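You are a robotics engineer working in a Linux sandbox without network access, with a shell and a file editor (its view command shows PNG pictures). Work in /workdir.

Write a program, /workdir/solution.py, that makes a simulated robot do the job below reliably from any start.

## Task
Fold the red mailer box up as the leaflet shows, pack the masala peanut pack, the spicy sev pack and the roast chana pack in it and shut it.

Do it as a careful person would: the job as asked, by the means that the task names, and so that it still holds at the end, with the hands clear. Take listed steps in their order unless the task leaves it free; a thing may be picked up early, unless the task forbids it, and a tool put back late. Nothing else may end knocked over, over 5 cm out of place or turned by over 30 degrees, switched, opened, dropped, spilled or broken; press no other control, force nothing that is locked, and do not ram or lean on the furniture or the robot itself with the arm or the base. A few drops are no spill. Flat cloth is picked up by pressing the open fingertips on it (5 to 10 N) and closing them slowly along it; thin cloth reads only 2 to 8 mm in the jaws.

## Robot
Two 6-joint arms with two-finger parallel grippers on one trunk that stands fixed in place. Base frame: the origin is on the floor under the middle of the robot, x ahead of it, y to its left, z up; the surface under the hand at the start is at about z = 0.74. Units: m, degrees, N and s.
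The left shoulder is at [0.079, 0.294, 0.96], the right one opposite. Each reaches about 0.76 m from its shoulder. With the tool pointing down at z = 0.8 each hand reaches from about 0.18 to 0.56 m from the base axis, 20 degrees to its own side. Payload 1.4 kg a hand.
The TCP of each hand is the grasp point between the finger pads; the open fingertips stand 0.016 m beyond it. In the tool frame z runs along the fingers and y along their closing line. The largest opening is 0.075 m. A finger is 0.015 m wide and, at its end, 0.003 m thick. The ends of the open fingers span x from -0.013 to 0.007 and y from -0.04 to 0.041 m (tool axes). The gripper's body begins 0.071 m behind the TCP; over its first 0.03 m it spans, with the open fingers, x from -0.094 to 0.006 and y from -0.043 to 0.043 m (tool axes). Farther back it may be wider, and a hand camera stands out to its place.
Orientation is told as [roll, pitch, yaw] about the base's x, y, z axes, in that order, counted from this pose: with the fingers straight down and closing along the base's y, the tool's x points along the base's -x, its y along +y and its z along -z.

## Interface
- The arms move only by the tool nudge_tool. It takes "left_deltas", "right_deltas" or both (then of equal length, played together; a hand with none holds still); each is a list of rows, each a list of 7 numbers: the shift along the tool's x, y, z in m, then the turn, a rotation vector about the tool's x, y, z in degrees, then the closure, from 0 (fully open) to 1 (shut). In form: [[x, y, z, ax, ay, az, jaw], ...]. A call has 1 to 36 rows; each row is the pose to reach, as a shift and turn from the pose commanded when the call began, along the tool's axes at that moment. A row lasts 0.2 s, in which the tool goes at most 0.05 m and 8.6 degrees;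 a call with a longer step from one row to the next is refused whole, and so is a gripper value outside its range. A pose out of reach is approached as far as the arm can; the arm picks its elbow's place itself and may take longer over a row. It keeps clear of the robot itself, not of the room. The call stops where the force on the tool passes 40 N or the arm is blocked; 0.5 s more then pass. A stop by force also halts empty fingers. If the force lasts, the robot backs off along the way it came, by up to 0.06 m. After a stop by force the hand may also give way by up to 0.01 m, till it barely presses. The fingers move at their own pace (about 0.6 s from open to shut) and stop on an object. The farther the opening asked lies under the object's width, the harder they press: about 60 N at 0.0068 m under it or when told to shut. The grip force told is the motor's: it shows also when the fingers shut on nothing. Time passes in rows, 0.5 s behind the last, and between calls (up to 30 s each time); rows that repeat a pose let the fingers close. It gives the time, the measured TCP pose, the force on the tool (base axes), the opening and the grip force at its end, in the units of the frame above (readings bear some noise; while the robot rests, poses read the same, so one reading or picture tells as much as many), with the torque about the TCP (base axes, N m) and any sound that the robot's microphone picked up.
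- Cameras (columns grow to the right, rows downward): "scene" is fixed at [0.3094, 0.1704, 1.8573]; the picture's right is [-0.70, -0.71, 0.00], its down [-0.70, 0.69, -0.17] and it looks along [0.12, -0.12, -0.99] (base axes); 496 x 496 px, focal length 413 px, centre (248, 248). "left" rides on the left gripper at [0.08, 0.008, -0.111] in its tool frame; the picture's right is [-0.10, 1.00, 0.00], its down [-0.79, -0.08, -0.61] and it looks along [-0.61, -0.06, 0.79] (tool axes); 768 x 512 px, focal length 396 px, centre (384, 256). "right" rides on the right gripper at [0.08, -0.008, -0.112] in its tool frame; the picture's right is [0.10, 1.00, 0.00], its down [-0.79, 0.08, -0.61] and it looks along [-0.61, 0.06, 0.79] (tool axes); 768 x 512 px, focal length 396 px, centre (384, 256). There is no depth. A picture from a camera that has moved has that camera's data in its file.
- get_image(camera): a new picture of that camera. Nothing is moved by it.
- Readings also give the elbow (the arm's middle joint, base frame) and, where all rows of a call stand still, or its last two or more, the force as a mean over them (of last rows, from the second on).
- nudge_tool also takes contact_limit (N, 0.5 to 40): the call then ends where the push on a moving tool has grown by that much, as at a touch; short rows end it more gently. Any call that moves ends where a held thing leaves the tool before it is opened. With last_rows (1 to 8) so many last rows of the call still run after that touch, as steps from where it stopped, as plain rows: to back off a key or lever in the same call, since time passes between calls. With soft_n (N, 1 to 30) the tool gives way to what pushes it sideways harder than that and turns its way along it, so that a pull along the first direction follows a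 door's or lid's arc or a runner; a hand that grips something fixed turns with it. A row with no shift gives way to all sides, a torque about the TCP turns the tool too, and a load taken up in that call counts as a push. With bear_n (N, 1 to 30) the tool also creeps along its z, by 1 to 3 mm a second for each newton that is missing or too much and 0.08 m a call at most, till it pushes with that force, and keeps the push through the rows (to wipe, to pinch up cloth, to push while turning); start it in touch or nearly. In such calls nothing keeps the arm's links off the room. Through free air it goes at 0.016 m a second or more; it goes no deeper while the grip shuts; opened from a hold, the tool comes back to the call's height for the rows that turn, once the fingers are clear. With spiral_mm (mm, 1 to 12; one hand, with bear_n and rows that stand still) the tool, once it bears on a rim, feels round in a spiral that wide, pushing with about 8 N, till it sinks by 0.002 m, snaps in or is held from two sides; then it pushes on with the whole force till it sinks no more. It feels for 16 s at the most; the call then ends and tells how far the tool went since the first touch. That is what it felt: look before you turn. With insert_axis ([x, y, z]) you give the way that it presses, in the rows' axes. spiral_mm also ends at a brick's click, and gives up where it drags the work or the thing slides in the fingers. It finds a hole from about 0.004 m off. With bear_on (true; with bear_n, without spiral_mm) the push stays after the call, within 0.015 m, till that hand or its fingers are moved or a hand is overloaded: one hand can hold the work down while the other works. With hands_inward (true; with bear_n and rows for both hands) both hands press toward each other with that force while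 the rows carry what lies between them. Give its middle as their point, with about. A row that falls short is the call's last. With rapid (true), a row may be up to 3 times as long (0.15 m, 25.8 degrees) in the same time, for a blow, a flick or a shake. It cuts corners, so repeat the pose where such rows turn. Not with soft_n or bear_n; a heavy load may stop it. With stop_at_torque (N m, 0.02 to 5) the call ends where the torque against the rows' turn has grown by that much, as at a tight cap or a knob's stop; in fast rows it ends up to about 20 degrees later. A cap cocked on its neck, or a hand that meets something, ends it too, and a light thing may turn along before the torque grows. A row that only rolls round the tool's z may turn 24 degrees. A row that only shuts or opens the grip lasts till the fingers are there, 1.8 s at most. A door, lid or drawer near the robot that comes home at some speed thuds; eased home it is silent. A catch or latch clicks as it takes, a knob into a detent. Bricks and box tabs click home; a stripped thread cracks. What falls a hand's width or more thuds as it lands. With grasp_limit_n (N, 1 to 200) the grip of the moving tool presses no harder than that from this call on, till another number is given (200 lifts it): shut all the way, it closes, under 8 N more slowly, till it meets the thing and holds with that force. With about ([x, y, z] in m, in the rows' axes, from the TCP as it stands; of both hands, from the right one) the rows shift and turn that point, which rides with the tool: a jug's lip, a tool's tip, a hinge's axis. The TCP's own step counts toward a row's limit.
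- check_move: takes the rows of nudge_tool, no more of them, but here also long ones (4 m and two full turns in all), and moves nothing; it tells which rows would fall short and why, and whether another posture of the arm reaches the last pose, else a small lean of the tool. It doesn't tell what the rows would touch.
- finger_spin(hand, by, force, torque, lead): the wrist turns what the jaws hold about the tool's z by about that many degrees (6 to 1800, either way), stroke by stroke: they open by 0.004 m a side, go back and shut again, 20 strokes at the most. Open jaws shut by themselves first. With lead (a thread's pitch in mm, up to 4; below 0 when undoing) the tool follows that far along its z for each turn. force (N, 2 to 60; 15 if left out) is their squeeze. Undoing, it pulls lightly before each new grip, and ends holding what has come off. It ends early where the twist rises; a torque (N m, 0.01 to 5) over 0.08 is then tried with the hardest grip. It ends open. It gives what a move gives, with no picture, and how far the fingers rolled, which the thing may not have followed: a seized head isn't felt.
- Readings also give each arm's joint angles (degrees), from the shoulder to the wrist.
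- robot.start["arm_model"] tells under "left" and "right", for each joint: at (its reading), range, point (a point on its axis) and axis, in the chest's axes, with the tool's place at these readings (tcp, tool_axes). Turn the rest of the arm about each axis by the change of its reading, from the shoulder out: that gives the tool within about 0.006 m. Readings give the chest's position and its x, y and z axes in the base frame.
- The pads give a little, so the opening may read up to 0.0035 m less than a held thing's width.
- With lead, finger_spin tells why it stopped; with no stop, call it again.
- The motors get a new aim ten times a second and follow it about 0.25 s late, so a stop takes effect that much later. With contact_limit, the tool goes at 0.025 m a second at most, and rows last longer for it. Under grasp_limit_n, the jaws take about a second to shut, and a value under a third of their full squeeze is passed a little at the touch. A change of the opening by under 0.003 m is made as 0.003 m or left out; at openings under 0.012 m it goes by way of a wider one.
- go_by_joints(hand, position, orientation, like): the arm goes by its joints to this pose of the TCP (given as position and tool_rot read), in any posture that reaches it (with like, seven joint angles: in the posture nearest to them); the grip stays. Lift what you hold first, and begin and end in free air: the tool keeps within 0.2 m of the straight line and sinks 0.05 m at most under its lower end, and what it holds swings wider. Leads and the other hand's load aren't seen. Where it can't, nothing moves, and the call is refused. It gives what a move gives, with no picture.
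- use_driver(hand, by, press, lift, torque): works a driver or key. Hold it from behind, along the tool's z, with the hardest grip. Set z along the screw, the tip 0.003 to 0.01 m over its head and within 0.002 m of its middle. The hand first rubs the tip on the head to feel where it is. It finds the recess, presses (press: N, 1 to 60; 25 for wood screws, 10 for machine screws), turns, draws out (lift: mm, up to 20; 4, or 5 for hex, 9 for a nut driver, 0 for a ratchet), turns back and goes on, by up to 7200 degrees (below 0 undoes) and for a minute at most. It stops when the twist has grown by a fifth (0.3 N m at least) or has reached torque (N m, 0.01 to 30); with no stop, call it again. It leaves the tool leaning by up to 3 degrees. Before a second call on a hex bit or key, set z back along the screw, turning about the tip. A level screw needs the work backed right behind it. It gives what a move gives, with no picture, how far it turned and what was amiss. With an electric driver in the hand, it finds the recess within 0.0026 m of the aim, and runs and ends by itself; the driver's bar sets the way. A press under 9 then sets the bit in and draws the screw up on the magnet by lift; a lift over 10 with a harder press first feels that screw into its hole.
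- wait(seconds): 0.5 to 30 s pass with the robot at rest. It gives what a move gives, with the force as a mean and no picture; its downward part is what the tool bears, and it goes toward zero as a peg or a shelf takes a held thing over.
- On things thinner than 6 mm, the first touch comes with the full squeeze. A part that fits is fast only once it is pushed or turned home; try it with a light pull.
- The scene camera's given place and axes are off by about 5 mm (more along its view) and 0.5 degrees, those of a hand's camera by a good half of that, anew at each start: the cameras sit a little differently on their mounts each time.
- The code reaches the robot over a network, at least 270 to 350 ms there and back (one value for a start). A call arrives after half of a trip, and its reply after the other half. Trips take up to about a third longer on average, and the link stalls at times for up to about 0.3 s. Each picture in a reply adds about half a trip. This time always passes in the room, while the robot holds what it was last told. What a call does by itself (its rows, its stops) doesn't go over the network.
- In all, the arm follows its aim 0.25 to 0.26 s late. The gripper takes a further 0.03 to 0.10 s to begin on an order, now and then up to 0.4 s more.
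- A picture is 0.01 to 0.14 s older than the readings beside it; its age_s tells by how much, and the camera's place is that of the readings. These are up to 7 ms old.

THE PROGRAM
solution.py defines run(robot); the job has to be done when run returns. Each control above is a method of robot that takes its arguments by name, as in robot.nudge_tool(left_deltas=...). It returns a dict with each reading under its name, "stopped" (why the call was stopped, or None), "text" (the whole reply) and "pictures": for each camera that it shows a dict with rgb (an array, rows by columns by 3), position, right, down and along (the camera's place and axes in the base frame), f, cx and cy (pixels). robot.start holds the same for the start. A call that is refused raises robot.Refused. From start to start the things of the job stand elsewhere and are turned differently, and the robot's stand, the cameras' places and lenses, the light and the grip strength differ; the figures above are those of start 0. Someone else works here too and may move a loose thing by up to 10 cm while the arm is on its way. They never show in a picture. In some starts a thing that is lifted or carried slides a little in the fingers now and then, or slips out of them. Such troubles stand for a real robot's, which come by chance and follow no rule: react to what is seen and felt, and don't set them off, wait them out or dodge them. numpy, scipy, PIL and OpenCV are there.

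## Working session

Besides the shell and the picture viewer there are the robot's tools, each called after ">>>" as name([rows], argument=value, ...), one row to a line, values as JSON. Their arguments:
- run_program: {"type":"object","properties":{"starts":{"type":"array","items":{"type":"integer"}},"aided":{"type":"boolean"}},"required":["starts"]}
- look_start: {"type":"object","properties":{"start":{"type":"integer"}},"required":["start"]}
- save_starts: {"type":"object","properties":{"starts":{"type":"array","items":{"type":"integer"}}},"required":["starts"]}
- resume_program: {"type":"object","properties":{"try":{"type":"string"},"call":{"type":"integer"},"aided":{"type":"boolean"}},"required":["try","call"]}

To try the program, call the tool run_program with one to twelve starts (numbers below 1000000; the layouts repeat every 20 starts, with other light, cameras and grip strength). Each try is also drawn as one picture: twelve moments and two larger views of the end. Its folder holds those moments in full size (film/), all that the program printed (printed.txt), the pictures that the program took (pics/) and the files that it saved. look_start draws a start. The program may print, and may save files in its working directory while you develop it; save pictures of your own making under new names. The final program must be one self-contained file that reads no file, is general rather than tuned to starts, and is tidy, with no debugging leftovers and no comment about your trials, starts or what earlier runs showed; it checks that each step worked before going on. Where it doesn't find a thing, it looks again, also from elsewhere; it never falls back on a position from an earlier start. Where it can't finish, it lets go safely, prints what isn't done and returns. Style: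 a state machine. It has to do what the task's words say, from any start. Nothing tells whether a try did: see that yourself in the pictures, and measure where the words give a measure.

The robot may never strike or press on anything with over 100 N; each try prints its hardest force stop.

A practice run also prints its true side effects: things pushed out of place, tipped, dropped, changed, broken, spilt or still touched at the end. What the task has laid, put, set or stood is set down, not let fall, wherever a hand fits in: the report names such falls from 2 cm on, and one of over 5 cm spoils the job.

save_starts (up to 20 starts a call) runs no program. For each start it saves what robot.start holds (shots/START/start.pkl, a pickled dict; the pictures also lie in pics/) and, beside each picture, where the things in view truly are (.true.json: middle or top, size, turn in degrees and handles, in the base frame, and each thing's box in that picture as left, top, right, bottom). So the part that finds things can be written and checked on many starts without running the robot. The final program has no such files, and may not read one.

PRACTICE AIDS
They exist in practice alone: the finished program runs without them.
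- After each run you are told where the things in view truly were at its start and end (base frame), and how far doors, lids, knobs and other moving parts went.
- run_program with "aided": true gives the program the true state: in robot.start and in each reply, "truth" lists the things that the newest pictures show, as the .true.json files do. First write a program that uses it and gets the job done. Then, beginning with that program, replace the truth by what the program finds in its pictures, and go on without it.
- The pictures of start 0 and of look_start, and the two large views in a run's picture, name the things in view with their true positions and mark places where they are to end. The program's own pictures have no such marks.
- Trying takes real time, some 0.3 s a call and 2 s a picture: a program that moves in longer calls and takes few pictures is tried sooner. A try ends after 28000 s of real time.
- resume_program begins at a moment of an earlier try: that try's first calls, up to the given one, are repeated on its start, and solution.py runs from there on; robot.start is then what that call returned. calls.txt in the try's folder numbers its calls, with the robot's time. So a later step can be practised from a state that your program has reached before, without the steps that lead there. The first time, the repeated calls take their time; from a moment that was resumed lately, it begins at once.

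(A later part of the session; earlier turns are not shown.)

```bash
cd /workdir; cat src/c_see.py
```

```text
# -------------------------------------------------------------------------------------- seeing

def chart_blank():
    """A map of the flat blank's panels, and points all round them: panel, place, way out, cut or not."""
    chart, rows = np.full((600, 600), -1, np.int32), []
    for k, outline in enumerate(OUTLINES):
        cv2.fillPoly(chart, [np.round((outline[:, :2] + 300) * 16).astype(np.int32)], k, shift=4)
    for k, outline in enumerate(OUTLINES):
        ahead = np.roll(outline, -1, 0)
        up = EZ * np.sign(np.cross(outline, ahead).sum(0)[2])
        for a, b in zip(outline, ahead):
            n, out = int(np.linalg.norm(b - a) / 6), np.cross(unit(b - a), up)
            for p in a + np.outer((np.arange(n) + 0.5) / max(n, 1), b - a):
                x, y, _ = np.round(p + 2 * out + 300).astype(int)
                rows.append((k, p, out, chart[y, x] < 0))
    return chart, *map(np.array, zip(*rows))


def carries(name, panel):
    """Whether the panel moves with the crease of that name."""
    return panel is not None and (panel == name or carries(name, PANELS[panel][0]))


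def corners(x, y, z):
    return np.array(np.meshgrid(x, y, z), float).reshape(3, -1).T


OUTLINES = [np.c_[outline, np.zeros(len(outline))] for _, _, outline in PANELS.values()]
CHART, RIM_PANEL, RIM, RIM_OUT, RIM_CUT = chart_blank()
CARRIED = np.array([[carries(name, panel) for name in CREASES] for panel in NAMES])
BALL = np.array([unit(v) for v in corners(*[(-1, 0, 1)] * 3) if v.any()])
FINGER = np.r_[corners((-6, 6), (0, 3), 16), corners(-80, (0, 8), -45), corners(6, (0, 24), -45),
               corners((-95, 6), (0, 24), -58)]
GRIPPER = (corners((-95, 8), (-46, 46), (-60, -88)), corners((-74, -14), (-30, 30), (-85, -195)),
           np.r_[corners((66, 102), (-24, 24), (-133, -100)), corners(-15, (-6, 6), -120)])
FINGER_ENDS = np.array([(5, -39.5, 16), (5, 39.5, 16)])

# What a look estimates, as parts of one vector: each camera's seat on its mount (shift and turn),
# each arm's joint offsets, their play at that moment, the pose of the box and its creases.
MOUNT = {'scene': slice(0, 6), 'left': slice(6, 12), 'right': slice(12, 18)}
OFFSET = {'left': slice(18, 24), 'right': slice(24, 30)}
LASTING = 30
POSE, ANGLES = slice(30, 36), slice(36, 36 + len(CREASES))
PLAY = vec(0.3, 0.25, 0.3, 0.5, 0.5, 0.5)
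DRIFT = np.diag(np.r_[np.zeros(18), PLAY, PLAY] ** 2) / 16


class View:
    """A picture: where its camera is said to be, how red each pixel is, and which the robot hides."""

    def __init__(self, camera, picture, reading):
        self.camera, self.reading = camera, reading
        self.rgb = cv2.GaussianBlur(picture['rgb'].astype(np.float32), (0, 0), 0.8)
        r, g, b = self.rgb.transpose(2, 0, 1)
        self.red = np.clip((r - g - np.abs(g - b)) / (r + 12), 0, 1)
        self.f, self.centre = picture['f'], vec(picture['cx'], picture['cy']) - 0.5
        self.seat = vec(*picture['position']) * 1000, np.c_[picture['right'], picture['down'], picture['along']]
        if camera in HANDS:
            p, R = read_pose(reading, camera)
            self.seat = R.T @ (self.seat[0] - p), R.T @ self.seat[1]
        self.scale = 4 if camera in HANDS else 1

    def mounted(self, state):
        """The camera's place and axes on what carries it."""
        (at, axes), error = self.seat, state[MOUNT[self.camera]]
        return at + axes @ error[:3], axes @ turn(error[3:])

    def eye(self, state, play=0):
        """The camera's place and axes in the room."""
        at, axes = self.mounted(state)
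        if self.camera not in HANDS:
            return at, axes
        p, R = true_pose(self.reading, self.camera, state[OFFSET[self.camera]] + play)
        return p + R @ at, R @ axes

    def pixels(self, points, eye):
        seen = (points - eye[0]) @ eye[1]
        return self.centre + self.f * seen[..., :2] / np.maximum(seen[..., 2:], 5)

    def rays(self, pixels, eye):
        return np.c_[(pixels - self.centre) / self.f, np.ones(len(pixels))] @ eye[1].T

    def on_level(self, pixel, eye, z):
        ray = self.rays([pixel], eye)[0]
        return eye[0] + ray * (z - eye[0][2]) / ray[2]

    def mask_robot(self, state):
        """Mark the pixels that the arms may hide, and weigh the others as card or not card."""
        eye, self.hidden = self.eye(state), np.zeros(self.red.shape, np.uint8)
        for hand in HANDS:
            p, R = true_pose(self.reading, hand, state[OFFSET[hand]])
            finger = FINGER + (0, self.reading[hand + '_grip_width'] * 500, 0)
            parts = [p + part @ R.T for part in (finger, finger * (1, -1, 1), *GRIPPER)]
            joints, axes = forward(hand, read_joints(self.reading, hand))[2:]
            joints[5] += 70 * SIDE[hand] * axes[4]  # the wrist's motor
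            parts += [np.r_[a + 45 * BALL, b + 45 * BALL] for a, b in zip(joints[1:], joints[2:])]
            for part in parts[:3] if hand == self.camera else parts:
                part = (part[:, None] + BALL * (2.5 if hand == self.camera else 10)).reshape(-1, 3)
                part = part[(part - eye[0]) @ eye[1][:, 2] > 12]
                if len(part) > 2:
                    cv2.fillConvexPoly(self.hidden, cv2.convexHull(self.pixels(part, eye).astype(np.int32)), 1)
        self.weight = cv2.resize(np.clip((self.red - 0.33) * 8, -1, 1) * (1 - self.hidden), None,
                                 fx=1 / self.scale, fy=1 / self.scale, interpolation=cv2.INTER_AREA)

    def shadow(self, outlines, eye):
        """The small picture's pixels that these flat shapes cover."""
        image = np.zeros(self.weight.shape, np.uint8)
        pixels = ((self.pixels(np.concatenate(outlines), eye) + 0.5) / self.scale - 0.5) * 8
        for polygon in np.split(np.clip(pixels, -3e4, 3e4).astype(np.int32), np.cumsum([*map(len, outlines)])[:-1]):
            cv2.fillPoly(image, [polygon], 1, shift=3)
        return image

    def cover(self, outlines, eye):
        """How well the shapes cover what is red and nothing else."""
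        return float(np.vdot(self.shadow(outlines, eye), self.weight))

    def red_ends(self, pixels, ways, reach):
        """How far out from each pixel the red ends, and whether it does so clearly."""
        steps = np.arange(-reach - 3, reach + 4.0)
        x, y = (pixels[:, None] + steps[:, None] * ways[:, None]).transpose(2, 0, 1)
        red = np.minimum(map_coordinates(self.red, (y, x), order=1, mode='nearest'), 0.55)
        hidden = map_coordinates(self.hidden, (y, x), order=0, cval=1)
        drop = (red[:, :-4] + red[:, 1:-3] - red[:, 3:-1] - red[:, 4:]) / 2
        drop *= (hidden[:, :-4] + hidden[:, 4:] == 0) & (red[:, :-4] > 0.3)
        best = 1 + np.argmax((drop * (1 - 0.4 * (steps[2:-2] / reach) ** 2))[:, 1:-1], 1)
        before, peak, after = (drop[np.arange(len(best)), best + k] for k in (-1, 0, 1))
        fine = np.clip((before - after) / np.minimum(2 * (before - 2 * peak + after), -1e-3), -1, 1)
        return steps[best + 2] + fine, peak > 0.17

    def fingertip(self, near):
        """The pixel at which a dark finger, coming from the picture's lower edge, ends."""
        left, top = near.astype(int) - (30, 28)
        patch = self.rgb[top:top + 80, left:left + 60].max(2)
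        dark, bright = np.percentile(patch[65:], 20), np.median(patch[:30])
        labels = cv2.connectedComponents((patch < (dark + bright) / 2).astype(np.uint8))[1]
        rows, columns = np.nonzero(labels == 1 + np.argmax(np.bincount(labels[65:].ravel(), minlength=2)[1:]))
        if bright < 1.3 * dark or len(rows) < 300 or rows.min() < 2:
            return None
        end = rows < rows.min() + 4
        return (left + columns[end].mean(), top + rows.min()) if 10 < end.sum() < 60 else None


class Shape:
    """The panels of the box in the room, as a state vector has them."""

    def __init__(self, state):
        x, y, yaw, lift, roll, tip = state[POSE]
        frames = fold(dict(zip(CREASES, state[ANGLES]))).values()
        self.origin, self.R = vec(x, y, TABLE + lift), rot(EZ, yaw) @ turn(vec(roll, tip, 0))
        self.heel = self.origin + rot(EZ, yaw) @ EX * HALF_X
        self.turns = self.R @ np.array([R for R, _ in frames])
        self.shifts = self.heel + (np.array([t for _, t in frames]) - EX * HALF_X) @ self.R.T

    def outlines(self):
        return [(flat + EZ * CARD / 2) @ R.T + t for flat, R, t in zip(OUTLINES, self.turns, self.shifts)]

    def faces(self, at):
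        """The height, in the flat blank, of the face that each panel turns to this place."""
        return np.where(np.sum((at - self.shifts) * self.turns[:, :, 2], 1) > CARD / 2, CARD, 0)

    def first_hit(self, at, rays):
        """How far along each ray it first meets the card."""
        start, ways = np.einsum('kj,kji->ki', at - self.shifts, self.turns)[:, None], rays @ self.turns
        far = (self.faces(at)[:, None] - start[..., 2]) / (ways[..., 2] + 1e-9)
        x, y, _ = np.clip(np.round(start + far[..., None] * ways + 300), 0, 599).astype(int).transpose(2, 0, 1)
        return np.where((CHART[y, x] == np.arange(len(NAMES))[:, None]) & (far > 0), far, np.inf).min(0)

    def edges(self, view, eye):
        """The rim points where red should end in this view: panel, place, pixel and way out."""
        def placed(flat):
            return np.einsum('nij,nj->ni', self.turns[RIM_PANEL], flat) + self.shifts[RIM_PANEL]

        face = np.outer(self.faces(eye[0])[RIM_PANEL], EZ)
        points = placed(RIM + face)
        pixels, depth = view.pixels(points, eye), (points - eye[0]) @ eye[1][:, 2]
        along, out, rim = (view.pixels(placed(RIM + to), eye) - pixels
                           for to in (face + np.cross(EZ, RIM_OUT), face + RIM_OUT, CARD * EZ - face))
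        ways = along[:, ::-1] * (1, -1) / (np.linalg.norm(along, axis=1)[:, None] + 1e-9)
        ways *= np.sign(np.sum(out * ways, 1))[:, None]
        k = np.flatnonzero((depth > 30) & np.all((pixels > 4) & (pixels < 2 * view.centre - 4), 1))
        k = k[view.hidden[pixels[k, 1].astype(int), pixels[k, 0].astype(int)] == 0]
        cuts = k[RIM_CUT[k]]  # a brown cut edge close in front of a point would be taken for it
        veiled = (cdist(pixels[k], pixels[cuts]) < 4) & (depth[k, None] > depth[cuts] + 20)
        k = k[~veiled.any(1) & (np.linalg.norm(along[k], axis=1) > 0.15)]
        spread = np.sum(out * ways, 1)[k] + 0.02
        by = np.maximum(2.5, 1.6 * spread)
        within, beyond = (self.first_hit(eye[0], view.rays(pixels[k] + s * by[:, None] * ways[k], eye))
                          for s in (-1, 1))
        cut_shows = RIM_CUT[k] & (np.sum(rim * ways, 1)[k] > 2) & (beyond > depth[k])
        k = k[(np.abs(within - depth[k]) < by / spread + 3) & (np.isinf(beyond) | cut_shows)]
        return RIM_PANEL[k], points[k], pixels[k], ways[k]

    def twists(self):
        """How the panels move with each number of the pose and with each crease."""
        turns = [twist(R @ point + t, R @ axis)
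                 for (point, axis), R, t in zip(CREASES.values(), self.turns[1:], self.shifts[1:])]
        pose = [slide(EX), slide(EY), twist(self.origin, EZ), slide(EZ),
                twist(self.heel, self.R[:, 0]), twist(self.heel, self.R[:, 1])]
        return np.array(pose).T, np.array(turns).T


def slide(way):
    return np.r_[way, 0, 0, 0]


def twist(point, axis):
    return np.radians(np.r_[np.cross(point, axis), axis])


def pulls(view, eye, points, ways):
    """How far each point's pixel goes along its way for a unit slide or twist of the point."""
    seen = (points - eye[0]) @ eye[1]
    slope = np.c_[ways, -np.sum(ways * seen[:, :2], 1) / seen[:, 2]] * view.f / seen[:, 2:] @ eye[1].T
    return np.c_[slope, np.cross(points, slope)], view.f / seen[:, 2]


def mount_twists(eye):
    return np.array([slide(axis) for axis in eye[1].T] + [twist(eye[0], axis) for axis in eye[1].T]).T


def climb(score, start, spread, tries, rng):
    """Improve a vector by random steps in one or two of its numbers at a time."""
    best, top = start, score(start)
    free = np.flatnonzero(spread)
    for _ in range(tries):
        trial, k = best.copy(), rng.choice(free, rng.integers(1, 3))
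        trial[k] += rng.normal(size=len(k)) * spread[k] * rng.choice((0.15, 0.5, 1.5))
        value = score(trial)
        if value > top:
            best, top = trial, value
    return best


# The merit of a fit counts the red pixels that it covers and the edge points that it meets or misses.
Fit = namedtuple('Fit', 'match merit stray state covariance')
CLEARLY = 150


class Eyes:
    """Fits the folded blank to pictures, and learns on the way how cameras and joints are off."""

    def __init__(self, robot, arms, box):
        self.robot, self.arms, self.box = robot, arms, box
        self.rng = np.random.default_rng(0)
        self.errors = np.zeros(LASTING)
        hand_mount, joints = (3, 3, 5, 0.3, 0.3, 0.3), (1, 1, 1.3, 2.5, 2.5, 2.5)
        self.covariance = np.diag(np.r_[5, 5, 9, 0.5, 0.5, 0.5, hand_mount, hand_mount, joints, joints] ** 2)
        self.doubt, self.expected, self.fixed, self.views = dict.fromkeys(CREASES, 0.3), {}, {}, {}

    def take(self, camera):
        view = View(camera, self.robot.get_image(camera=camera)['pictures'][camera], self.arms.reading)
        view.mask_robot(self.errors)
        return view

    def expect(self, angles, doubt=15):
        """Note where some creases should be after the coming moves, and by how much they may not be."""
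        self.expected.update(angles)
        self.doubt.update(dict.fromkeys(angles, doubt))

    def know(self, angles, doubt):
        """Note where the fingers have felt some creases to be."""
        self.box.angles.update(angles)
        self.expect(angles, doubt)

    def fix(self, angles):
        """Note creases that are locked for good."""
        self.fixed.update(angles)
        self.know(angles, 0.5)

    def priors(self, slip, tilt):
        """State and spread as expected; after a big fold also as if it had come off by half or not at all."""
        seen, hoped, doubt = (vec(*values.values()) for values in (
            self.box.angles, {**self.box.angles, **self.expected}, self.doubt))
        shapes, change = [(hoped, doubt)], np.abs(hoped - seen)
        if change.max() > 40:
            shapes += [(angles, np.maximum(doubt, 25 * (change > 10))) for angles in ((seen + hoped) / 2, seen)]
        for angles, doubt in shapes:
            back = angles[list(CREASES).index('back')]
            tip = back / 2 * (4 < back < 45)  # the lid's weight may tip the box onto its back wall
            yield (np.r_[self.errors, self.box.pose, 0, 0, tip, angles],
                   np.r_[slip, slip, slip / 2, tilt, tilt, max(tilt, 1.4 * tip), doubt])

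    def free_fit(self, views, prior, spread):
        """Fit, and set panels free whose edges are not where they should be, as long as that helps."""
        best, loose = self.fit(views, prior, spread), [name not in self.fixed for name in CREASES]
        while (freedom := (20 * best.stray[1:] + 10 * CARRIED[best.stray].any(0)) * loose).any():
            spread = np.maximum(spread, np.r_[np.zeros(6), freedom])
            fit = self.fit(views, prior, spread)
            if fit.merit < best.merit + CLEARLY or fit.match < best.match:
                break
            best = fit
        return best

    def best_fit(self, views, priors):
        """The fit from the first prior, unless another one is clearly better."""
        first, *others = (self.free_fit(views, *prior) for prior in priors)
        return max([first] + [fit for fit in others if fit.merit > first.merit + CLEARLY], key=lambda fit: fit.merit)

    def look(self, *cameras, slip=5, tilt=0.2):
        """Bring the box up to date, and return how far it was from where it was taken to be."""
        views, before = [self.take(camera) for camera in cameras], self.box.pose
        fit = self.best_fit(views, self.priors(slip, tilt))
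        if fit.match < 0.65:
            if 'scene' not in cameras:
                views.insert(0, self.take('scene'))
            moved = [(self.search(views[0], prior, 140, 45), spread) for prior, spread in self.priors(8, tilt)]
            fit = self.best_fit(views, [*self.priors(slip, tilt), *moved])
        self.accept(views, fit, 0.45)
        return np.linalg.norm((self.box.pose - before) * (1, 1, 2))

    def find_blank(self, camera):
        """Find the flat blank anywhere in a camera's picture."""
        view, (prior, spread) = self.take(camera), next(self.priors(8, 0.1))
        prior[POSE][:2] = 400, 170
        for reach in (500, 60):
            prior = self.search(view, prior, reach, 180)
        self.accept([view], self.fit([view], prior, spread), 0.6)

    def accept(self, views, fit, least):
        if fit.match < least:
            raise Trouble('the box is not to be made out')
        self.errors, self.covariance = fit.state[:LASTING], fit.covariance[:LASTING, :LASTING] + DRIFT
        self.expected, self.views = {}, {view.camera: view for view in views}
        for view, play in zip(views, fit.state[ANGLES.stop:].reshape(-1, 6)):
            if view.camera in HANDS:
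                self.arms.offset[view.camera] = fit.state[OFFSET[view.camera]] + play
        self.box.place(*fit.state[POSE][:3])
        for name, angle, doubt in zip(CREASES, fit.state[ANGLES], np.diag(fit.covariance)[ANGLES] ** 0.5):
            self.box.angles[name] = self.fixed.get(name, angle)
            self.doubt[name] = max(doubt, min(self.doubt[name], 3))

    def search(self, view, state, reach, degrees):
        """The state with the box shifted and turned to where it covers the red best."""
        eye, place, found = view.eye(state), vec(*state[POSE][:2], TABLE), []
        margin = int(reach * view.f / np.linalg.norm(place - eye[0]) / view.scale)
        weight, middle = np.pad(view.weight, margin), view.pixels(place, eye)
        for yaw in np.arange(-degrees, degrees + 1, 5):
            trial = state.copy()
            trial[POSE][2] = (trial[POSE][2] + yaw + 180) % 360 - 180
            shadow = view.shadow(Shape(trial).outlines(), eye).astype(np.float32)
            shift = np.subtract(cv2.minMaxLoc(cv2.matchTemplate(weight, shadow, cv2.TM_CCORR))[3], margin)
            trial[POSE][:2] = view.on_level(middle + shift * view.scale, eye, TABLE)[:2]
            found.append((view.cover(Shape(trial).outlines(), eye), trial))
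        return max(found, key=lambda result: result[0])[1]

    def guess(self, views, prior, spread):
        """A rough state, from the red areas alone."""
        unsure = np.r_[np.diag(self.covariance) ** 0.5, spread]
        unsure[:OFFSET['left'].start] = 0
        for hand in set(HANDS) - {view.camera for view in views}:
            unsure[OFFSET[hand]] = 0
        unsure[unsure < 1] = 0

        def score(state):
            outlines = Shape(state).outlines()
            strain = np.sum(np.log1p(((state - prior) / np.maximum(unsure, 1)) ** 2 / 2))
            return sum(view.cover(outlines, view.eye(state)) for view in views) - 16 * strain

        state = climb(score, prior, unsure, 400, self.rng)
        for k in ANGLES.start + np.flatnonzero(unsure[ANGLES] > 9):
            angles = np.clip(prior[k] + unsure[k] * np.linspace(-3, 3, 31), -60, 115)
            state = max([state] + [np.r_[state[:k], angle, state[k + 1:]] for angle in angles], key=score)
        return climb(score, state, unsure, 300, self.rng)

    def fit(self, views, prior, spread):
        """Move the model's edges onto those in the pictures; the share that gets there is the match."""
        size, plays = len(prior), np.zeros(6 * len(views))
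        state, prior = np.r_[self.guess(views, prior, spread), plays], np.r_[prior, plays]
        known = np.diag(np.r_[np.ones(LASTING), spread, np.tile(PLAY, len(views))] ** -2.0)
        known[:LASTING, :LASTING] = np.linalg.inv(self.covariance)
        damping = np.zeros(len(state))
        damping[ANGLES] = 0.02
        for reach in (20, 14, 10, 7, 5, 4, 4):
            shape = Shape(state)
            found = [self.measure(view, shape, state, slice(size + 6 * k, size + 6 * k + 6), reach)
                     for k, view in enumerate(views)]
            panel, slopes, misses, noise, clear = map(np.concatenate, zip(*found))
            step = np.zeros(len(state))
            for slack in (4, 4, 2, 1, 1, 1):
                left = (misses - slopes @ step) / noise
                weight = clear / (3 * noise * (1 + (left / slack) ** 2)) ** 2
                information = known + slopes.T @ (weight[:, None] * slopes)
                step = np.linalg.solve(information + np.diag(damping),
                                       slopes.T @ (weight * misses) + known @ (prior - state))
            state = state + step
        outlines, plays, met = Shape(state).outlines(), state[size:].reshape(-1, 6), clear & (np.abs(left) < 2)
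        cover = sum(view.cover(outlines, view.eye(state, play)) for view, play in zip(views, plays))
        stray = np.bincount(panel, 0.4 - met, len(NAMES)) > 2
        return Fit(met.sum() / max(len(met), 30), cover + np.where(met, 6, -3).sum(), stray, state,
                   np.linalg.inv(information))

    def measure(self, view, shape, state, play, reach):
        """For each expected edge in a view: its panel, slopes by the state, miss, noise, and if it is clear."""
        eye = view.eye(state, state[play])
        panel, points, pixels, ways = shape.edges(view, eye)
        pull, zoom = pulls(view, eye, points, ways)
        slopes = np.zeros((len(panel), len(state)))
        of_pose, of_creases = shape.twists()
        slopes[:, POSE], slopes[:, ANGLES] = pull @ of_pose, pull @ of_creases * CARRIED[panel]
        slopes[:, MOUNT[view.camera]] = -pull @ mount_twists(eye)
        if view.camera in HANDS:
            joints = forward(view.camera, read_joints(view.reading, view.camera))[2:]
            slopes[:, play] = slopes[:, OFFSET[view.camera]] = -pull @ np.array([*map(twist, *joints)]).T
        else:
            reach = max(3, reach // 3)
        misses, clear = view.red_ends(pixels, ways, reach)
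        return panel, slopes, misses, np.hypot(max(0.6, reach / 5), 0.5 * zoom), clear

    def find_fingers(self, views):
        """Learn how a hand's camera sits from where the open fingertips are in its pictures."""
        view = views[0]
        for end in FINGER_ENDS:
            seat = view.mounted(self.errors)
            expected = view.pixels(end, seat)
            found = [pixel for pixel in (v.fingertip(expected) for v in views) if pixel is not None]
            if found:
                slopes = np.zeros((2, LASTING))
                pull = pulls(view, seat, np.array([end, end]), np.eye(2))[0]
                slopes[:, MOUNT[view.camera]] = -pull @ mount_twists(seat)
                shared = self.covariance @ slopes.T
                gain = shared @ np.linalg.inv(slopes @ shared + 2 * np.eye(2))
                self.errors = self.errors + gain @ (np.median(found, 0) - expected)
                self.covariance = self.covariance - gain @ shared.T


# The colour of each pack, as a measure that is higher on it than on tray, table, box and the others.
TINTS = {'masala peanut pack': lambda r, g, b: np.minimum(r - g, 1.5 * (g - b)),
         'spicy sev pack': lambda r, g, b: g - b - np.abs(r - g),
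         'roast chana pack': lambda r, g, b: g - np.maximum(r, b)}
PACK = corners((-39, 39), (-21, 21), (0, 18))
PLAN = np.stack(np.meshgrid(np.arange(180, 700.0), np.arange(-520, 480.0), TABLE + 22, indexing='ij'), -1)[:, :, 0]
COMPASS = np.array([(cosd(a), sind(a)) for a in range(0, 360, 10)])


def pack_spot(name, view, eye):
    """The places of the plan that have a pack's colour, and which of them border on the robot."""
    pixels = view.pixels(PLAN, eye).astype(np.float32)
    rgb = cv2.remap(view.rgb, pixels, None, cv2.INTER_LINEAR)
    hidden = cv2.remap(view.hidden, pixels, None, cv2.INTER_NEAREST, borderValue=1)
    tint = np.maximum(TINTS[name](*rgb.transpose(2, 0, 1)) / (rgb.max(2) + 12), 0) * (1 - hidden)
    peak = np.unravel_index(cv2.GaussianBlur(tint, (0, 0), 10).argmax(), tint.shape)
    away = np.linalg.norm(PLAN - PLAN[peak], axis=2)
    inside, around = np.percentile(tint[away < 20], 70), np.percentile(tint[(away > 55) & (away < 70)], 75)
    mask = cv2.morphologyEx((tint > (inside + around) / 2).astype(np.uint8), cv2.MORPH_OPEN, np.ones((3, 3)))
    labels = cv2.connectedComponents(cv2.dilate(mask, np.ones((5, 5))))[1] * mask
    spot = labels == 1 + np.argmax(np.bincount(labels[away < 20], minlength=2)[1:])
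    spot &= inside > max(0.22, around + 0.1)
    return PLAN[spot], cv2.dilate(hidden, np.ones((7, 7)))[spot] > 0


def pack_pose(name, view, eye):
    """The middle of a lying pack's underside and its heading, or None if it is not in plain view."""
    places, bordering = pack_spot(name, view, eye)
    if len(places) < 1500:
        return None
    reaches = places[:, :2] @ COMPASS.T
    free = ~bordering[reaches.argmax(0)]

    def misses(x):
        """By how much the outline is off all round; x ends with the heading and the blur's margin."""
        rays = x[:3] + PACK @ rot(EZ, x[3]).T - eye[0]
        outline = eye[0] + rays * (places[0, 2] - eye[0][2]) / rays[:, 2:]
        return np.r_[((outline[:, :2] @ COMPASS.T).max(0) - x[4] - reaches.max(0)) * free,
                     (x[2] - TABLE - 6) / 1.5, 2 * x[4] - 1]

    best = min((least_squares(misses, np.r_[places.mean(0)[:2], TABLE + 6, yaw, 0.5], loss='soft_l1')
                for yaw in (0, 45, 90, 135)), key=lambda result: result.cost)
    if free.sum() < 28 or np.percentile(np.abs(best.fun[:-2]), 80) > 2.5:
        return None
    return best.x[:3], best.x[3]
```

```bash
cd /workdir; sed -n 1,400p src/d_job.py
```

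```text
# ------------------------------------------------------------------------------- ways to stand

OTHER = {'left': 'right', 'right': 'left'}
HOME = {'left': Aim((390, 440, 945), tool(-62, 62), gap=OPEN), 'right': Aim((330, -215, 945), tool(62, 60), gap=OPEN)}

# Where the box is put so that the arms reach what they fold: x, y and yaw.
TURNING_PLACE = vec(390, 190)
WALL_POSE = vec(410, 114, 93)
SIDE_POSE = {'left': vec(400, 190, 12), 'right': vec(375, 190, -3)}
FLAP_POSE = {'left': vec(412, 70, 28), 'right': vec(415, 140, -20)}

# Views of the flat blank from which an arm's errors show best: azimuth, slope, roll and distance.
SURVEY = {'left': ((-80, 55, -20, 370), (-100, 95, 20, 310), (-10, 90, 0, 310), (100, 110, 10, 320)),
          'right': ((90, 55, 0, 390), (60, 50, -90, 340), (50, 70, -20, 320), (110, 35, 90, 370))}
PLACES_IN_BOX = dict(zip(TINTS, (33, -33, 0)))
UPRIGHT, SHUT = {'front': 90, 'back': 90.5}, {'lid': 91, 'tuck': 88}

# The way of the lid down: its angle, that of the tuck flap, and how far along and off the flap the finger is.
# The flap is bent only once the lid's crease resists enough for the lid not to run ahead.
CLOSING = ((-20, 0, 43, 3), (-5, 0, 43, 3), (8, 0, 44, 2), (17, 77, 45, 0), (25, 88, 43, 0), (32, 99, 40, 0),
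           (39, 108, 38, 0), (46, 113, 37, 0), (53, 114, 37, 0), (59, 114, 36, 0), (67, 111, 33, 0))


def gaze(point, azimuth, slope, roll, distance):
    """The aim at which a hand's camera has the point in view, clear of the fingers."""
    return Aim(point, tool(azimuth, slope, roll), vec(80, 0, -111) + distance * vec(-sind(26), 0, cosd(26)), gap=OPEN)


def steep(hand, points):
    """The steepest way in which the hand easily points at all these places."""
    azimuth = heading(np.mean(points, 0) - foot(hand))
    for slope in range(85, 34, -5):
        if all(leeway(hand, Aim(p + z * EZ, tool(azimuth, slope))) > 14 for p in points for z in (0, 40)):
            return tool(azimuth, slope)
    raise Trouble(f'the box is beyond the reach of the {hand} hand')


def scoop(hand, lean, tilt=24, yaw=0):
    """The tool as it comes at the hand's wall from outside, leaning back to get under it."""
    return rot(EZ, SIDE[hand] * yaw) @ rot(EY, SIDE[hand] * lean) @ tool(-90, 90 - tilt)


def lower_pad(hand):
    return vec(5, SIDE[hand] * OPEN / 2, 16)


def pack_grip(place, yaw):
    """The turn with the least sideways lean in which the right hand reaches a lying pack."""
    choices = []
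    for azimuth, cost in ((yaw % 180, 0), (yaw % 180 - 180, 12)):
        along = vec(cosd(azimuth), sind(azimuth), 0)
        outward = np.sign(np.cross(along, EZ) @ (place - foot('right')))
        for lean in range(0, 50, 3):
            R = rot(along, -outward * lean) @ tool(azimuth, 65)
            if all(leeway('right', Aim(place + z * EZ, R)) > 8 for z in (0, 80)):
                choices.append((lean + cost, R))
    if not choices:
        raise Trouble('a pack lies out of reach')
    return min(choices, key=lambda choice: choice[0])[1]


def closed_side(side):
    return {f'{side} {part}': angle
            for part, angle in (('outer', 90), ('top', 86), ('inner', 94), ('front ear', 90), ('back ear', 90))}


def require(condition, complaint):
    if not condition:
        raise Trouble(complaint)


class Job:
    """The moves that fold and pack the box; each step begins and ends with both hands free."""

    def __init__(self, robot):
        self.arms, self.box = Arms(robot), Box(0, 0, 0)
        self.eyes = Eyes(robot, self.arms, self.box)
        self.found, self.pressed, self.packed, self.squeezes, self.repeats = False, set(), set(), Counter(), 0

    # ---- what has been seen and heard

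    def is_at(self, pose, within):
        return np.linalg.norm((self.box.pose - pose) * (1, 1, 1.5)) < within

    def is_folded(self, **least):
        return all(self.box.angles[name] > angle for name, angle in least.items())

    def is_closed(self, side):
        outer, top, inner = (self.box.angles[f'{side} {part}'] for part in ('outer', 'top', 'inner'))
        return self.is_locked(side) or (outer > 80 and top + inner > 165)

    def is_locked(self, side):
        return self.arms.clicks >= (2 if side == 'left' else 4)

    def is_square(self, side):
        """Whether a wing will pass inside its side; one that has been squeezed again and again may do with less."""
        least = 78 if 'tuck' in self.pressed else 91 - 2.5 * self.squeezes[side]
        return self.box.angles[f'{side} wing'] > least

    def is_tuck_in(self):
        return self.is_folded(lid=65, tuck=72)

    def is_ajar(self):
        return self.is_folded(lid=-10, tuck=30) and not self.is_tuck_in()

    def is_shut(self):
        return self.is_tuck_in() and self.is_folded(lid=86)

    # ---- small moves

    def park(self, *hands):
        self.arms.swing(**{hand: [HOME[hand]] for hand in hands or HANDS})

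    def inspect(self, slip=5):
        self.park()
        if self.found:
            self.eyes.look('scene', *HANDS, slip=slip)

    def confirm(self, hand):
        require(self.eyes.look('scene', hand) < 15, 'the box has been moved')

    def hover(self, hand, *aims):
        """Go to a place above the box and make sure that the box is still where it was."""
        self.arms.swing(**{hand: aims})
        self.confirm(hand)

    def press(self, force, confirm=False, **spots):
        """Set the shut fingertips down and lean on them."""
        arms = self.arms
        arms.swing(**{hand: [aim.shifted(45 * EZ, gap=0)] for hand, aim in spots.items()})
        if confirm:
            self.confirm(next(iter(spots)))
        arms.play({hand: [aim.shifted(12 * EZ), aim.shifted(-4 * EZ, push=-EZ, pace=4)]
                   for hand, aim in spots.items()}, pace=15)
        for share in (0.5, 1):
            arms.play({hand: [arms.here(hand, push=-share * force * EZ)] for hand in spots}, pace=12)

    def lift(self, *hands, by=45):
        """Take the weight off the fingertips and raise them."""
        self.arms.play({hand: [self.arms.here(hand).shifted(z * EZ) for z in (0, 12, by)] for hand in hands}, pace=20)

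    def lean(self, hand, force, pace=12):
        self.arms.move(hand, self.arms.here(hand, push=-force * EZ), pace=pace)

    def pinch(self, hand, force):
        self.arms.jaws(hand, 0, force)
        require(self.arms.width(hand) > 1, f'the {hand} hand has missed the card')

    def let_go(self, hand):
        self.lean(hand, 0, 15)
        self.arms.jaws(hand, 30)
        clear = self.arms.aim[hand].shifted(70 * EZ)
        self.arms.move(hand, clear, clear.shifted(self.box.R @ vec(-20, SIDE[hand] * 45, 35)))

    def back_off(self):
        """After trouble: let go, draw the hands out and up, and look at the box afresh."""
        arms, eyes = self.arms, self.eyes
        for hand in HANDS:
            arms.settle(hand)
            arms.jaws(hand, min(OPEN, max(arms.width(hand) + 10, 15)))
        for hand in HANDS:
            here = arms.here(hand)
            out = here.shifted(-50 * here.R[:, 2])
            arms.move(hand, out, out.shifted(max(0, TABLE + 200 - out.point[2]) * EZ), pace=20)
        eyes.doubt.update({name: max(doubt, 12) for name, doubt in eyes.doubt.items() if doubt > 2})
        self.inspect(slip=15)

    # ---- finding the box and bringing it where it is needed

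    def find_blank(self):
        self.park()
        for camera in ('scene', *HANDS):
            try:
                return self.eyes.find_blank(camera)
            except Trouble:
                continue
        raise Trouble('no camera shows the flat box')

    def survey(self):
        """Look at the blank from all round, which shows how each arm and its camera are off."""
        self.find_blank()
        for hand in HANDS:
            views = []
            for view in SURVEY[hand]:
                aim = gaze(self.box.origin, *view)
                if leeway(hand, aim) > 2:
                    self.arms.swing(**{hand: [aim]})
                    self.eyes.look(hand, slip=8)
                    views.append(self.eyes.views[hand])
            require(views, f'the box is beyond the reach of the {hand} hand')
            self.eyes.find_fingers(views)
            self.park(hand)
        self.found = True

    def shove(self, poses):
        """Slide and turn the flat blank through these poses under two pressing fingertips."""
        box = self.box
        poses = np.vstack([box.pose] + [np.linspace(a, b, 2 + int(np.linalg.norm((b - a) * (1, 1, 2)) / 20))[1:]
                                        for a, b in zip([box.pose] + poses, poses)])
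        grip = rot(EZ, -(box.pose[2] + poses[-1, 2]) / 2) @ vec(0, 105, 0)
        tracks = {hand: np.array([Box(*pose).world(SIDE[hand] * grip + CARD * EZ) for pose in poses])
                  for hand in HANDS}
        self.press(12, True, **{hand: Aim(track[0], steep(hand, track)) for hand, track in tracks.items()})
        self.arms.play({hand: [self.arms.aim[hand].shifted((p - track[0]), push=12 * (0.5 * unit(way) - EZ))
                               for p, way in zip(track, np.gradient(track, axis=0))]
                        for hand, track in tracks.items()}, pace=60)
        self.lift(*HANDS)
        box.place(*poses[-1])
        self.eyes.look('scene', 'left', slip=20)

    def place_blank(self):
        """Turn the blank in strokes, clear of the tray, till its lid points to the left."""
        for _ in range(6):
            if self.is_at(WALL_POSE, 14):
                return
            now, left = self.box.pose[2], WALL_POSE[2] - self.box.pose[2]
            then = now + np.clip(left + np.clip(left, -5, 5), -55, 55)
            poses = [vec(*TURNING_PLACE, now + 1), vec(*TURNING_PLACE, min(then, 80))] if now < 70 else []
            self.shove(poses + [vec(*WALL_POSE[:2], then)] * int(then > 80))

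    def carry(self, hand, goal):
        """Slide the box to a pose by the wall that the hand pinches."""
        box, held = self.box, self.arms.aim[hand]
        grip, R = box.local(held.point), box.R.T @ held.R
        self.arms.move(hand, *[Box(*pose).aim(grip, R) for pose in np.linspace(box.pose, goal, 7)[1:]],
                       pace=25, bend=6)
        box.place(*goal)
        self.eyes.look('scene', OTHER[hand], slip=10, tilt=1)

    def carry_by_front(self, pose):
        arms, box, R, grip = self.arms, self.box, rot(EY, -11) @ tool(-90, 84), vec(-64, 25, 38)
        over = [box.aim((130, 0, 270), tool(-90, 60))] * int(box.pose[2] > 45)
        self.hover('left', *over, box.aim(grip + (10, 0, 190), tool(-90, 66)), box.aim(grip + (-8, 0, 120), R, gap=60))
        arms.move('left', box.aim(grip + (-8, 0, 45), R), box.aim(grip, R), pace=20)
        self.pinch('left', 25)
        self.eyes.expect({'front': 78}, 6)
        self.carry('left', pose)
        arms.jaws('left', 38)
        arms.move('left', box.aim(grip + (-15, 0, 90), R), box.aim(grip + (-10, 60, 170), R))
        if pose[2] > 45:
            arms.swing(left=[box.aim((130, 0, 270), tool(-90, 60))])

    def at_side(self, hand, z, **more):
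        """The aim that has a finger on either side of the hand's side wall."""
        return self.box.aim((8, SIDE[hand] * 89.7, z), tool(0, 65), **more)

    def straddle(self, hand, z):
        aside = self.box.R @ vec(-30, SIDE[hand] * 20, 0)
        self.hover(hand, self.at_side(hand, 170, gap=38).shifted(aside), self.at_side(hand, 95, gap=38))
        self.arms.move(hand, self.at_side(hand, 60), self.at_side(hand, z), pace=20)

    def carry_by_side(self, pose):
        self.straddle('left', 27)
        self.pinch('left', 40)
        self.carry('left', pose)

    def bring_box(self, pose):
        """See to it that the box stands at a pose, by the means that its shape allows."""
        if pose is None or self.is_at(pose, 28) or self.is_tuck_in():
            return
        if self.is_closed('left'):
            self.carry_by_side(pose)
            self.let_go('left')
        elif self.is_folded(front=55):
            self.carry_by_front(pose)
        else:
            self.place_blank()
        self.inspect()
        require(self.is_at(pose, 40), 'the box does not go where it is needed')

    # ---- front and back wall

    def round_wall(self, hand, angle, radius, push=0, lean=52, gap=0):
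        """The aim that has the fingertip behind the hand's wall when that stands at an angle."""
        out = SIDE[hand] * EX
        along, normal = out * cosd(angle) + EZ * sind(angle), EZ * cosd(angle) - out * sind(angle)
        return self.box.aim(HALF_X * out + (0, 20, CARD / 2) + radius * along - 4 * normal, scoop(hand, lean),
                            push * normal, at=lower_pad(hand) if gap else TIP, gap=gap)

    def wall_angle(self, hand):
        """The angle of the hand's wall, from where the fingertip behind it is."""
        x, _, z = self.box.local(self.arms.where(hand)) * (SIDE[hand], 1, 1) - (HALF_X, 0, CARD / 2)
        return (heading((x, z)) + np.degrees(4 / max(np.hypot(x, z), 10))) % 360

    def drive(self, hand, first, last, aim, push):
        """Sweep a wall up to an angle, pushing harder for as long as the finger lags; return the push."""
        for _ in range(4):
            angles = np.linspace(first, last, int(abs(last - first) / 12) + 2)[1:]
            self.arms.move(hand, *[aim(angle, push) for angle in angles], pace=18)
            first = self.wall_angle(hand)
            if last - first < 5 or push >= 12:
                break
            push = min(12, push + 0.16 * (last - first))
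        return push

    def overfold(self, hand, first, push, forces, goal, radius):
        """Fold a wall so far over the base that it springs back to upright."""
        def aim(angle, push, radius=52):
            return self.round_wall(hand, angle, radius, push, np.interp(angle, (90, 150), (52, 30)))

        self.drive(hand, first, 126, aim, push)
        for force in forces:
            self.arms.move(hand, aim(min(self.wall_angle(hand) + 5, 160), force, radius), pace=10)
            if self.wall_angle(hand) > goal + 3 * self.repeats:
                break
        self.arms.move(hand, aim(140, 0), aim(115, 0), self.round_wall(hand, 80, 60),
                       self.round_wall(hand, 50, 110), pace=20)

    def feel_table(self, point, R):
        """Touch the table with the left hand's lower pad, and return the height that it reads there."""
        def aim(z, **more):
            return self.box.aim(point + z * EZ, R, at=lower_pad('left'), **more)

        self.arms.swing(left=[aim(45, gap=OPEN)])
        self.arms.move('left', aim(12), aim(-4, push=-EZ, pace=4), pace=15, rest=1)
        return self.box.local(self.arms.where('left'))[2] * EZ

    def tuck_edge(self, angles=()):
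        R, t = self.box.panel('tuck', angles)
        return R @ vec(289, 20, 0) + t

    def flick(self):
        """Lift the tuck flap's edge by friction on one corner of a pad, so far that it stays up a little."""
        arms, box, pad, edge = self.arms, self.box, lower_pad('left'), self.tuck_edge()
        level = self.feel_table(edge * (1, 1, 0) + 14 * EX, scoop('left', 10, 24, 13))
        arms.move('left', box.aim(edge * (1, 1, 0) + level, scoop('left', 10, 24, 13), (-8, 0, -1.5), at=pad), pace=7)
        beside, aims = box.local(arms.where('left')) - edge, []
        for back, lid, tuck, lift in ((3, 5, 3, 1), (5, 11, 6, 1.6), (6, 19, 8, 2.2), (6, 27, 8, 2.5)):
            angles = {'back': back, 'lid': lid, 'tuck': tuck}
            R, push = scoop('left', 10 + 0.3 * (back + lid + tuck), 24, 13), box.panel('tuck', angles)[0] @ (-8, 0, lift)
            aims.append(box.aim(self.tuck_edge(angles) + beside, R, push, at=pad))
        self.eyes.expect({'back': 0}, 1)
        self.eyes.expect({'lid': 6, 'tuck': 0}, 5)
        if beside[0] > -14:
            arms.move('left', *aims)
        here = box.local(arms.where('left'))
        arms.move('left', box.aim(here, scoop('left', 25), at=pad),
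                  box.aim((330, 20, max(0.7 * here[2], 30)), scoop('left', 35), at=pad))
        self.eyes.look('scene', 'left')

    def raise_lid(self, first, last, radius):
        """With the lower finger under the tuck flap, swing the lid and the back wall up."""
        self.arms.move('left', *[self.round_wall('left', angle, np.interp(angle, (15, 50), radius), 1.2, 55, OPEN)
                                 for angle in np.linspace(first, last, int((last - first) / 12) + 1)], pace=25)

    def prop_lid(self):
        """Bend the back crease so that the lid stands off the table."""
        arms, box = self.arms, self.box
        self.press(23, True, right=box.aim((-30, 20, CARD), scoop('right', 30, 15)))
        for _ in range(4):
            if self.tuck_edge()[2] < 7:
                self.flick()
        require(self.tuck_edge()[2] > 5, 'the tuck flap does not come off the table')
        level = self.feel_table(vec(309, 20, 0), scoop('left', 57))
        level += np.clip(self.tuck_edge()[2] / 2 - 3, 0.5, 10) * EZ
        arms.move('left', *[box.aim(vec(x, 20, 0) + level, scoop('left', 57), at=lower_pad('left'))
                            for x in (309, 260)], pace=8)
        self.eyes.expect({'back': 14, 'lid': 9}, 7)
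        self.raise_lid(8, 58 + 4 * self.repeats, (200, 200))
        arms.move('left', *[self.round_wall('left', angle, radius, gap=OPEN)
                            for angle, radius in ((35, 205), (20, 220), (20, 255), (35, 275))])
        self.lift('right')

    def scoop_front(self):
        """Tip the blank over its propped back wall, get under the front wall and raise it."""
        arms, box = self.arms, self.box

        def aim(angle, radius, push=0):
            return self.round_wall('right', angle, radius, push, gap=OPEN)

        spot, R = box.panel('back')[0] @ vec(45, 20, 0) + HALF_X * EX, scoop('left', 5, 15)
        self.hover('left', box.aim(spot + 90 * EZ, R, gap=0))
        arms.move('left', box.aim(spot + 12 * EZ, R), box.aim((*spot[:2], 4), R, -5 * EZ, pace=6))
        arms.swing(right=[aim(25, 130)])
        arms.move('right', aim(11, 82), aim(16, 45), pace=20)
        self.lift('left', by=60)
        self.press(24, left=box.aim((20, 10, CARD), scoop('left', 36, 15)))
        self.eyes.expect({'front': 86, 'left front ear': -25, 'right front ear': -25})
        push = self.drive('right', 16, 72, lambda angle, push: aim(angle, 48, push * min(1, angle / 30)), 6)
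        arms.move('right', aim(45, 50), aim(24, 70), aim(24, 95))
        return push

    def fold_front(self):
        arms, box = self.arms, self.box
        if self.is_folded(front=25):
            push = 5.5
            self.press(24, True, left=box.aim((20, 10, CARD), scoop('left', 36, 15)))
            self.eyes.expect({'front': 86, 'left front ear': -25, 'right front ear': -25})
            arms.swing(right=[self.round_wall('right', 25, 130)])
        else:
            push = self.scoop_front() - 1
        arms.move('right', self.round_wall('right', 24, 95, lean=48), self.round_wall('right', 22, 58, lean=50))
        self.overfold('right', 25, push, (10, 13, 16, 19, 22, 25), 154, 52)
        self.lift('left', by=90)

    def fold_back(self):
        """Fold the back wall, while the right hand holds the base down and leans out of the lid's way."""
        arms, box, eyes, angle = self.arms, self.box, self.eyes, self.box.angles['back']
```

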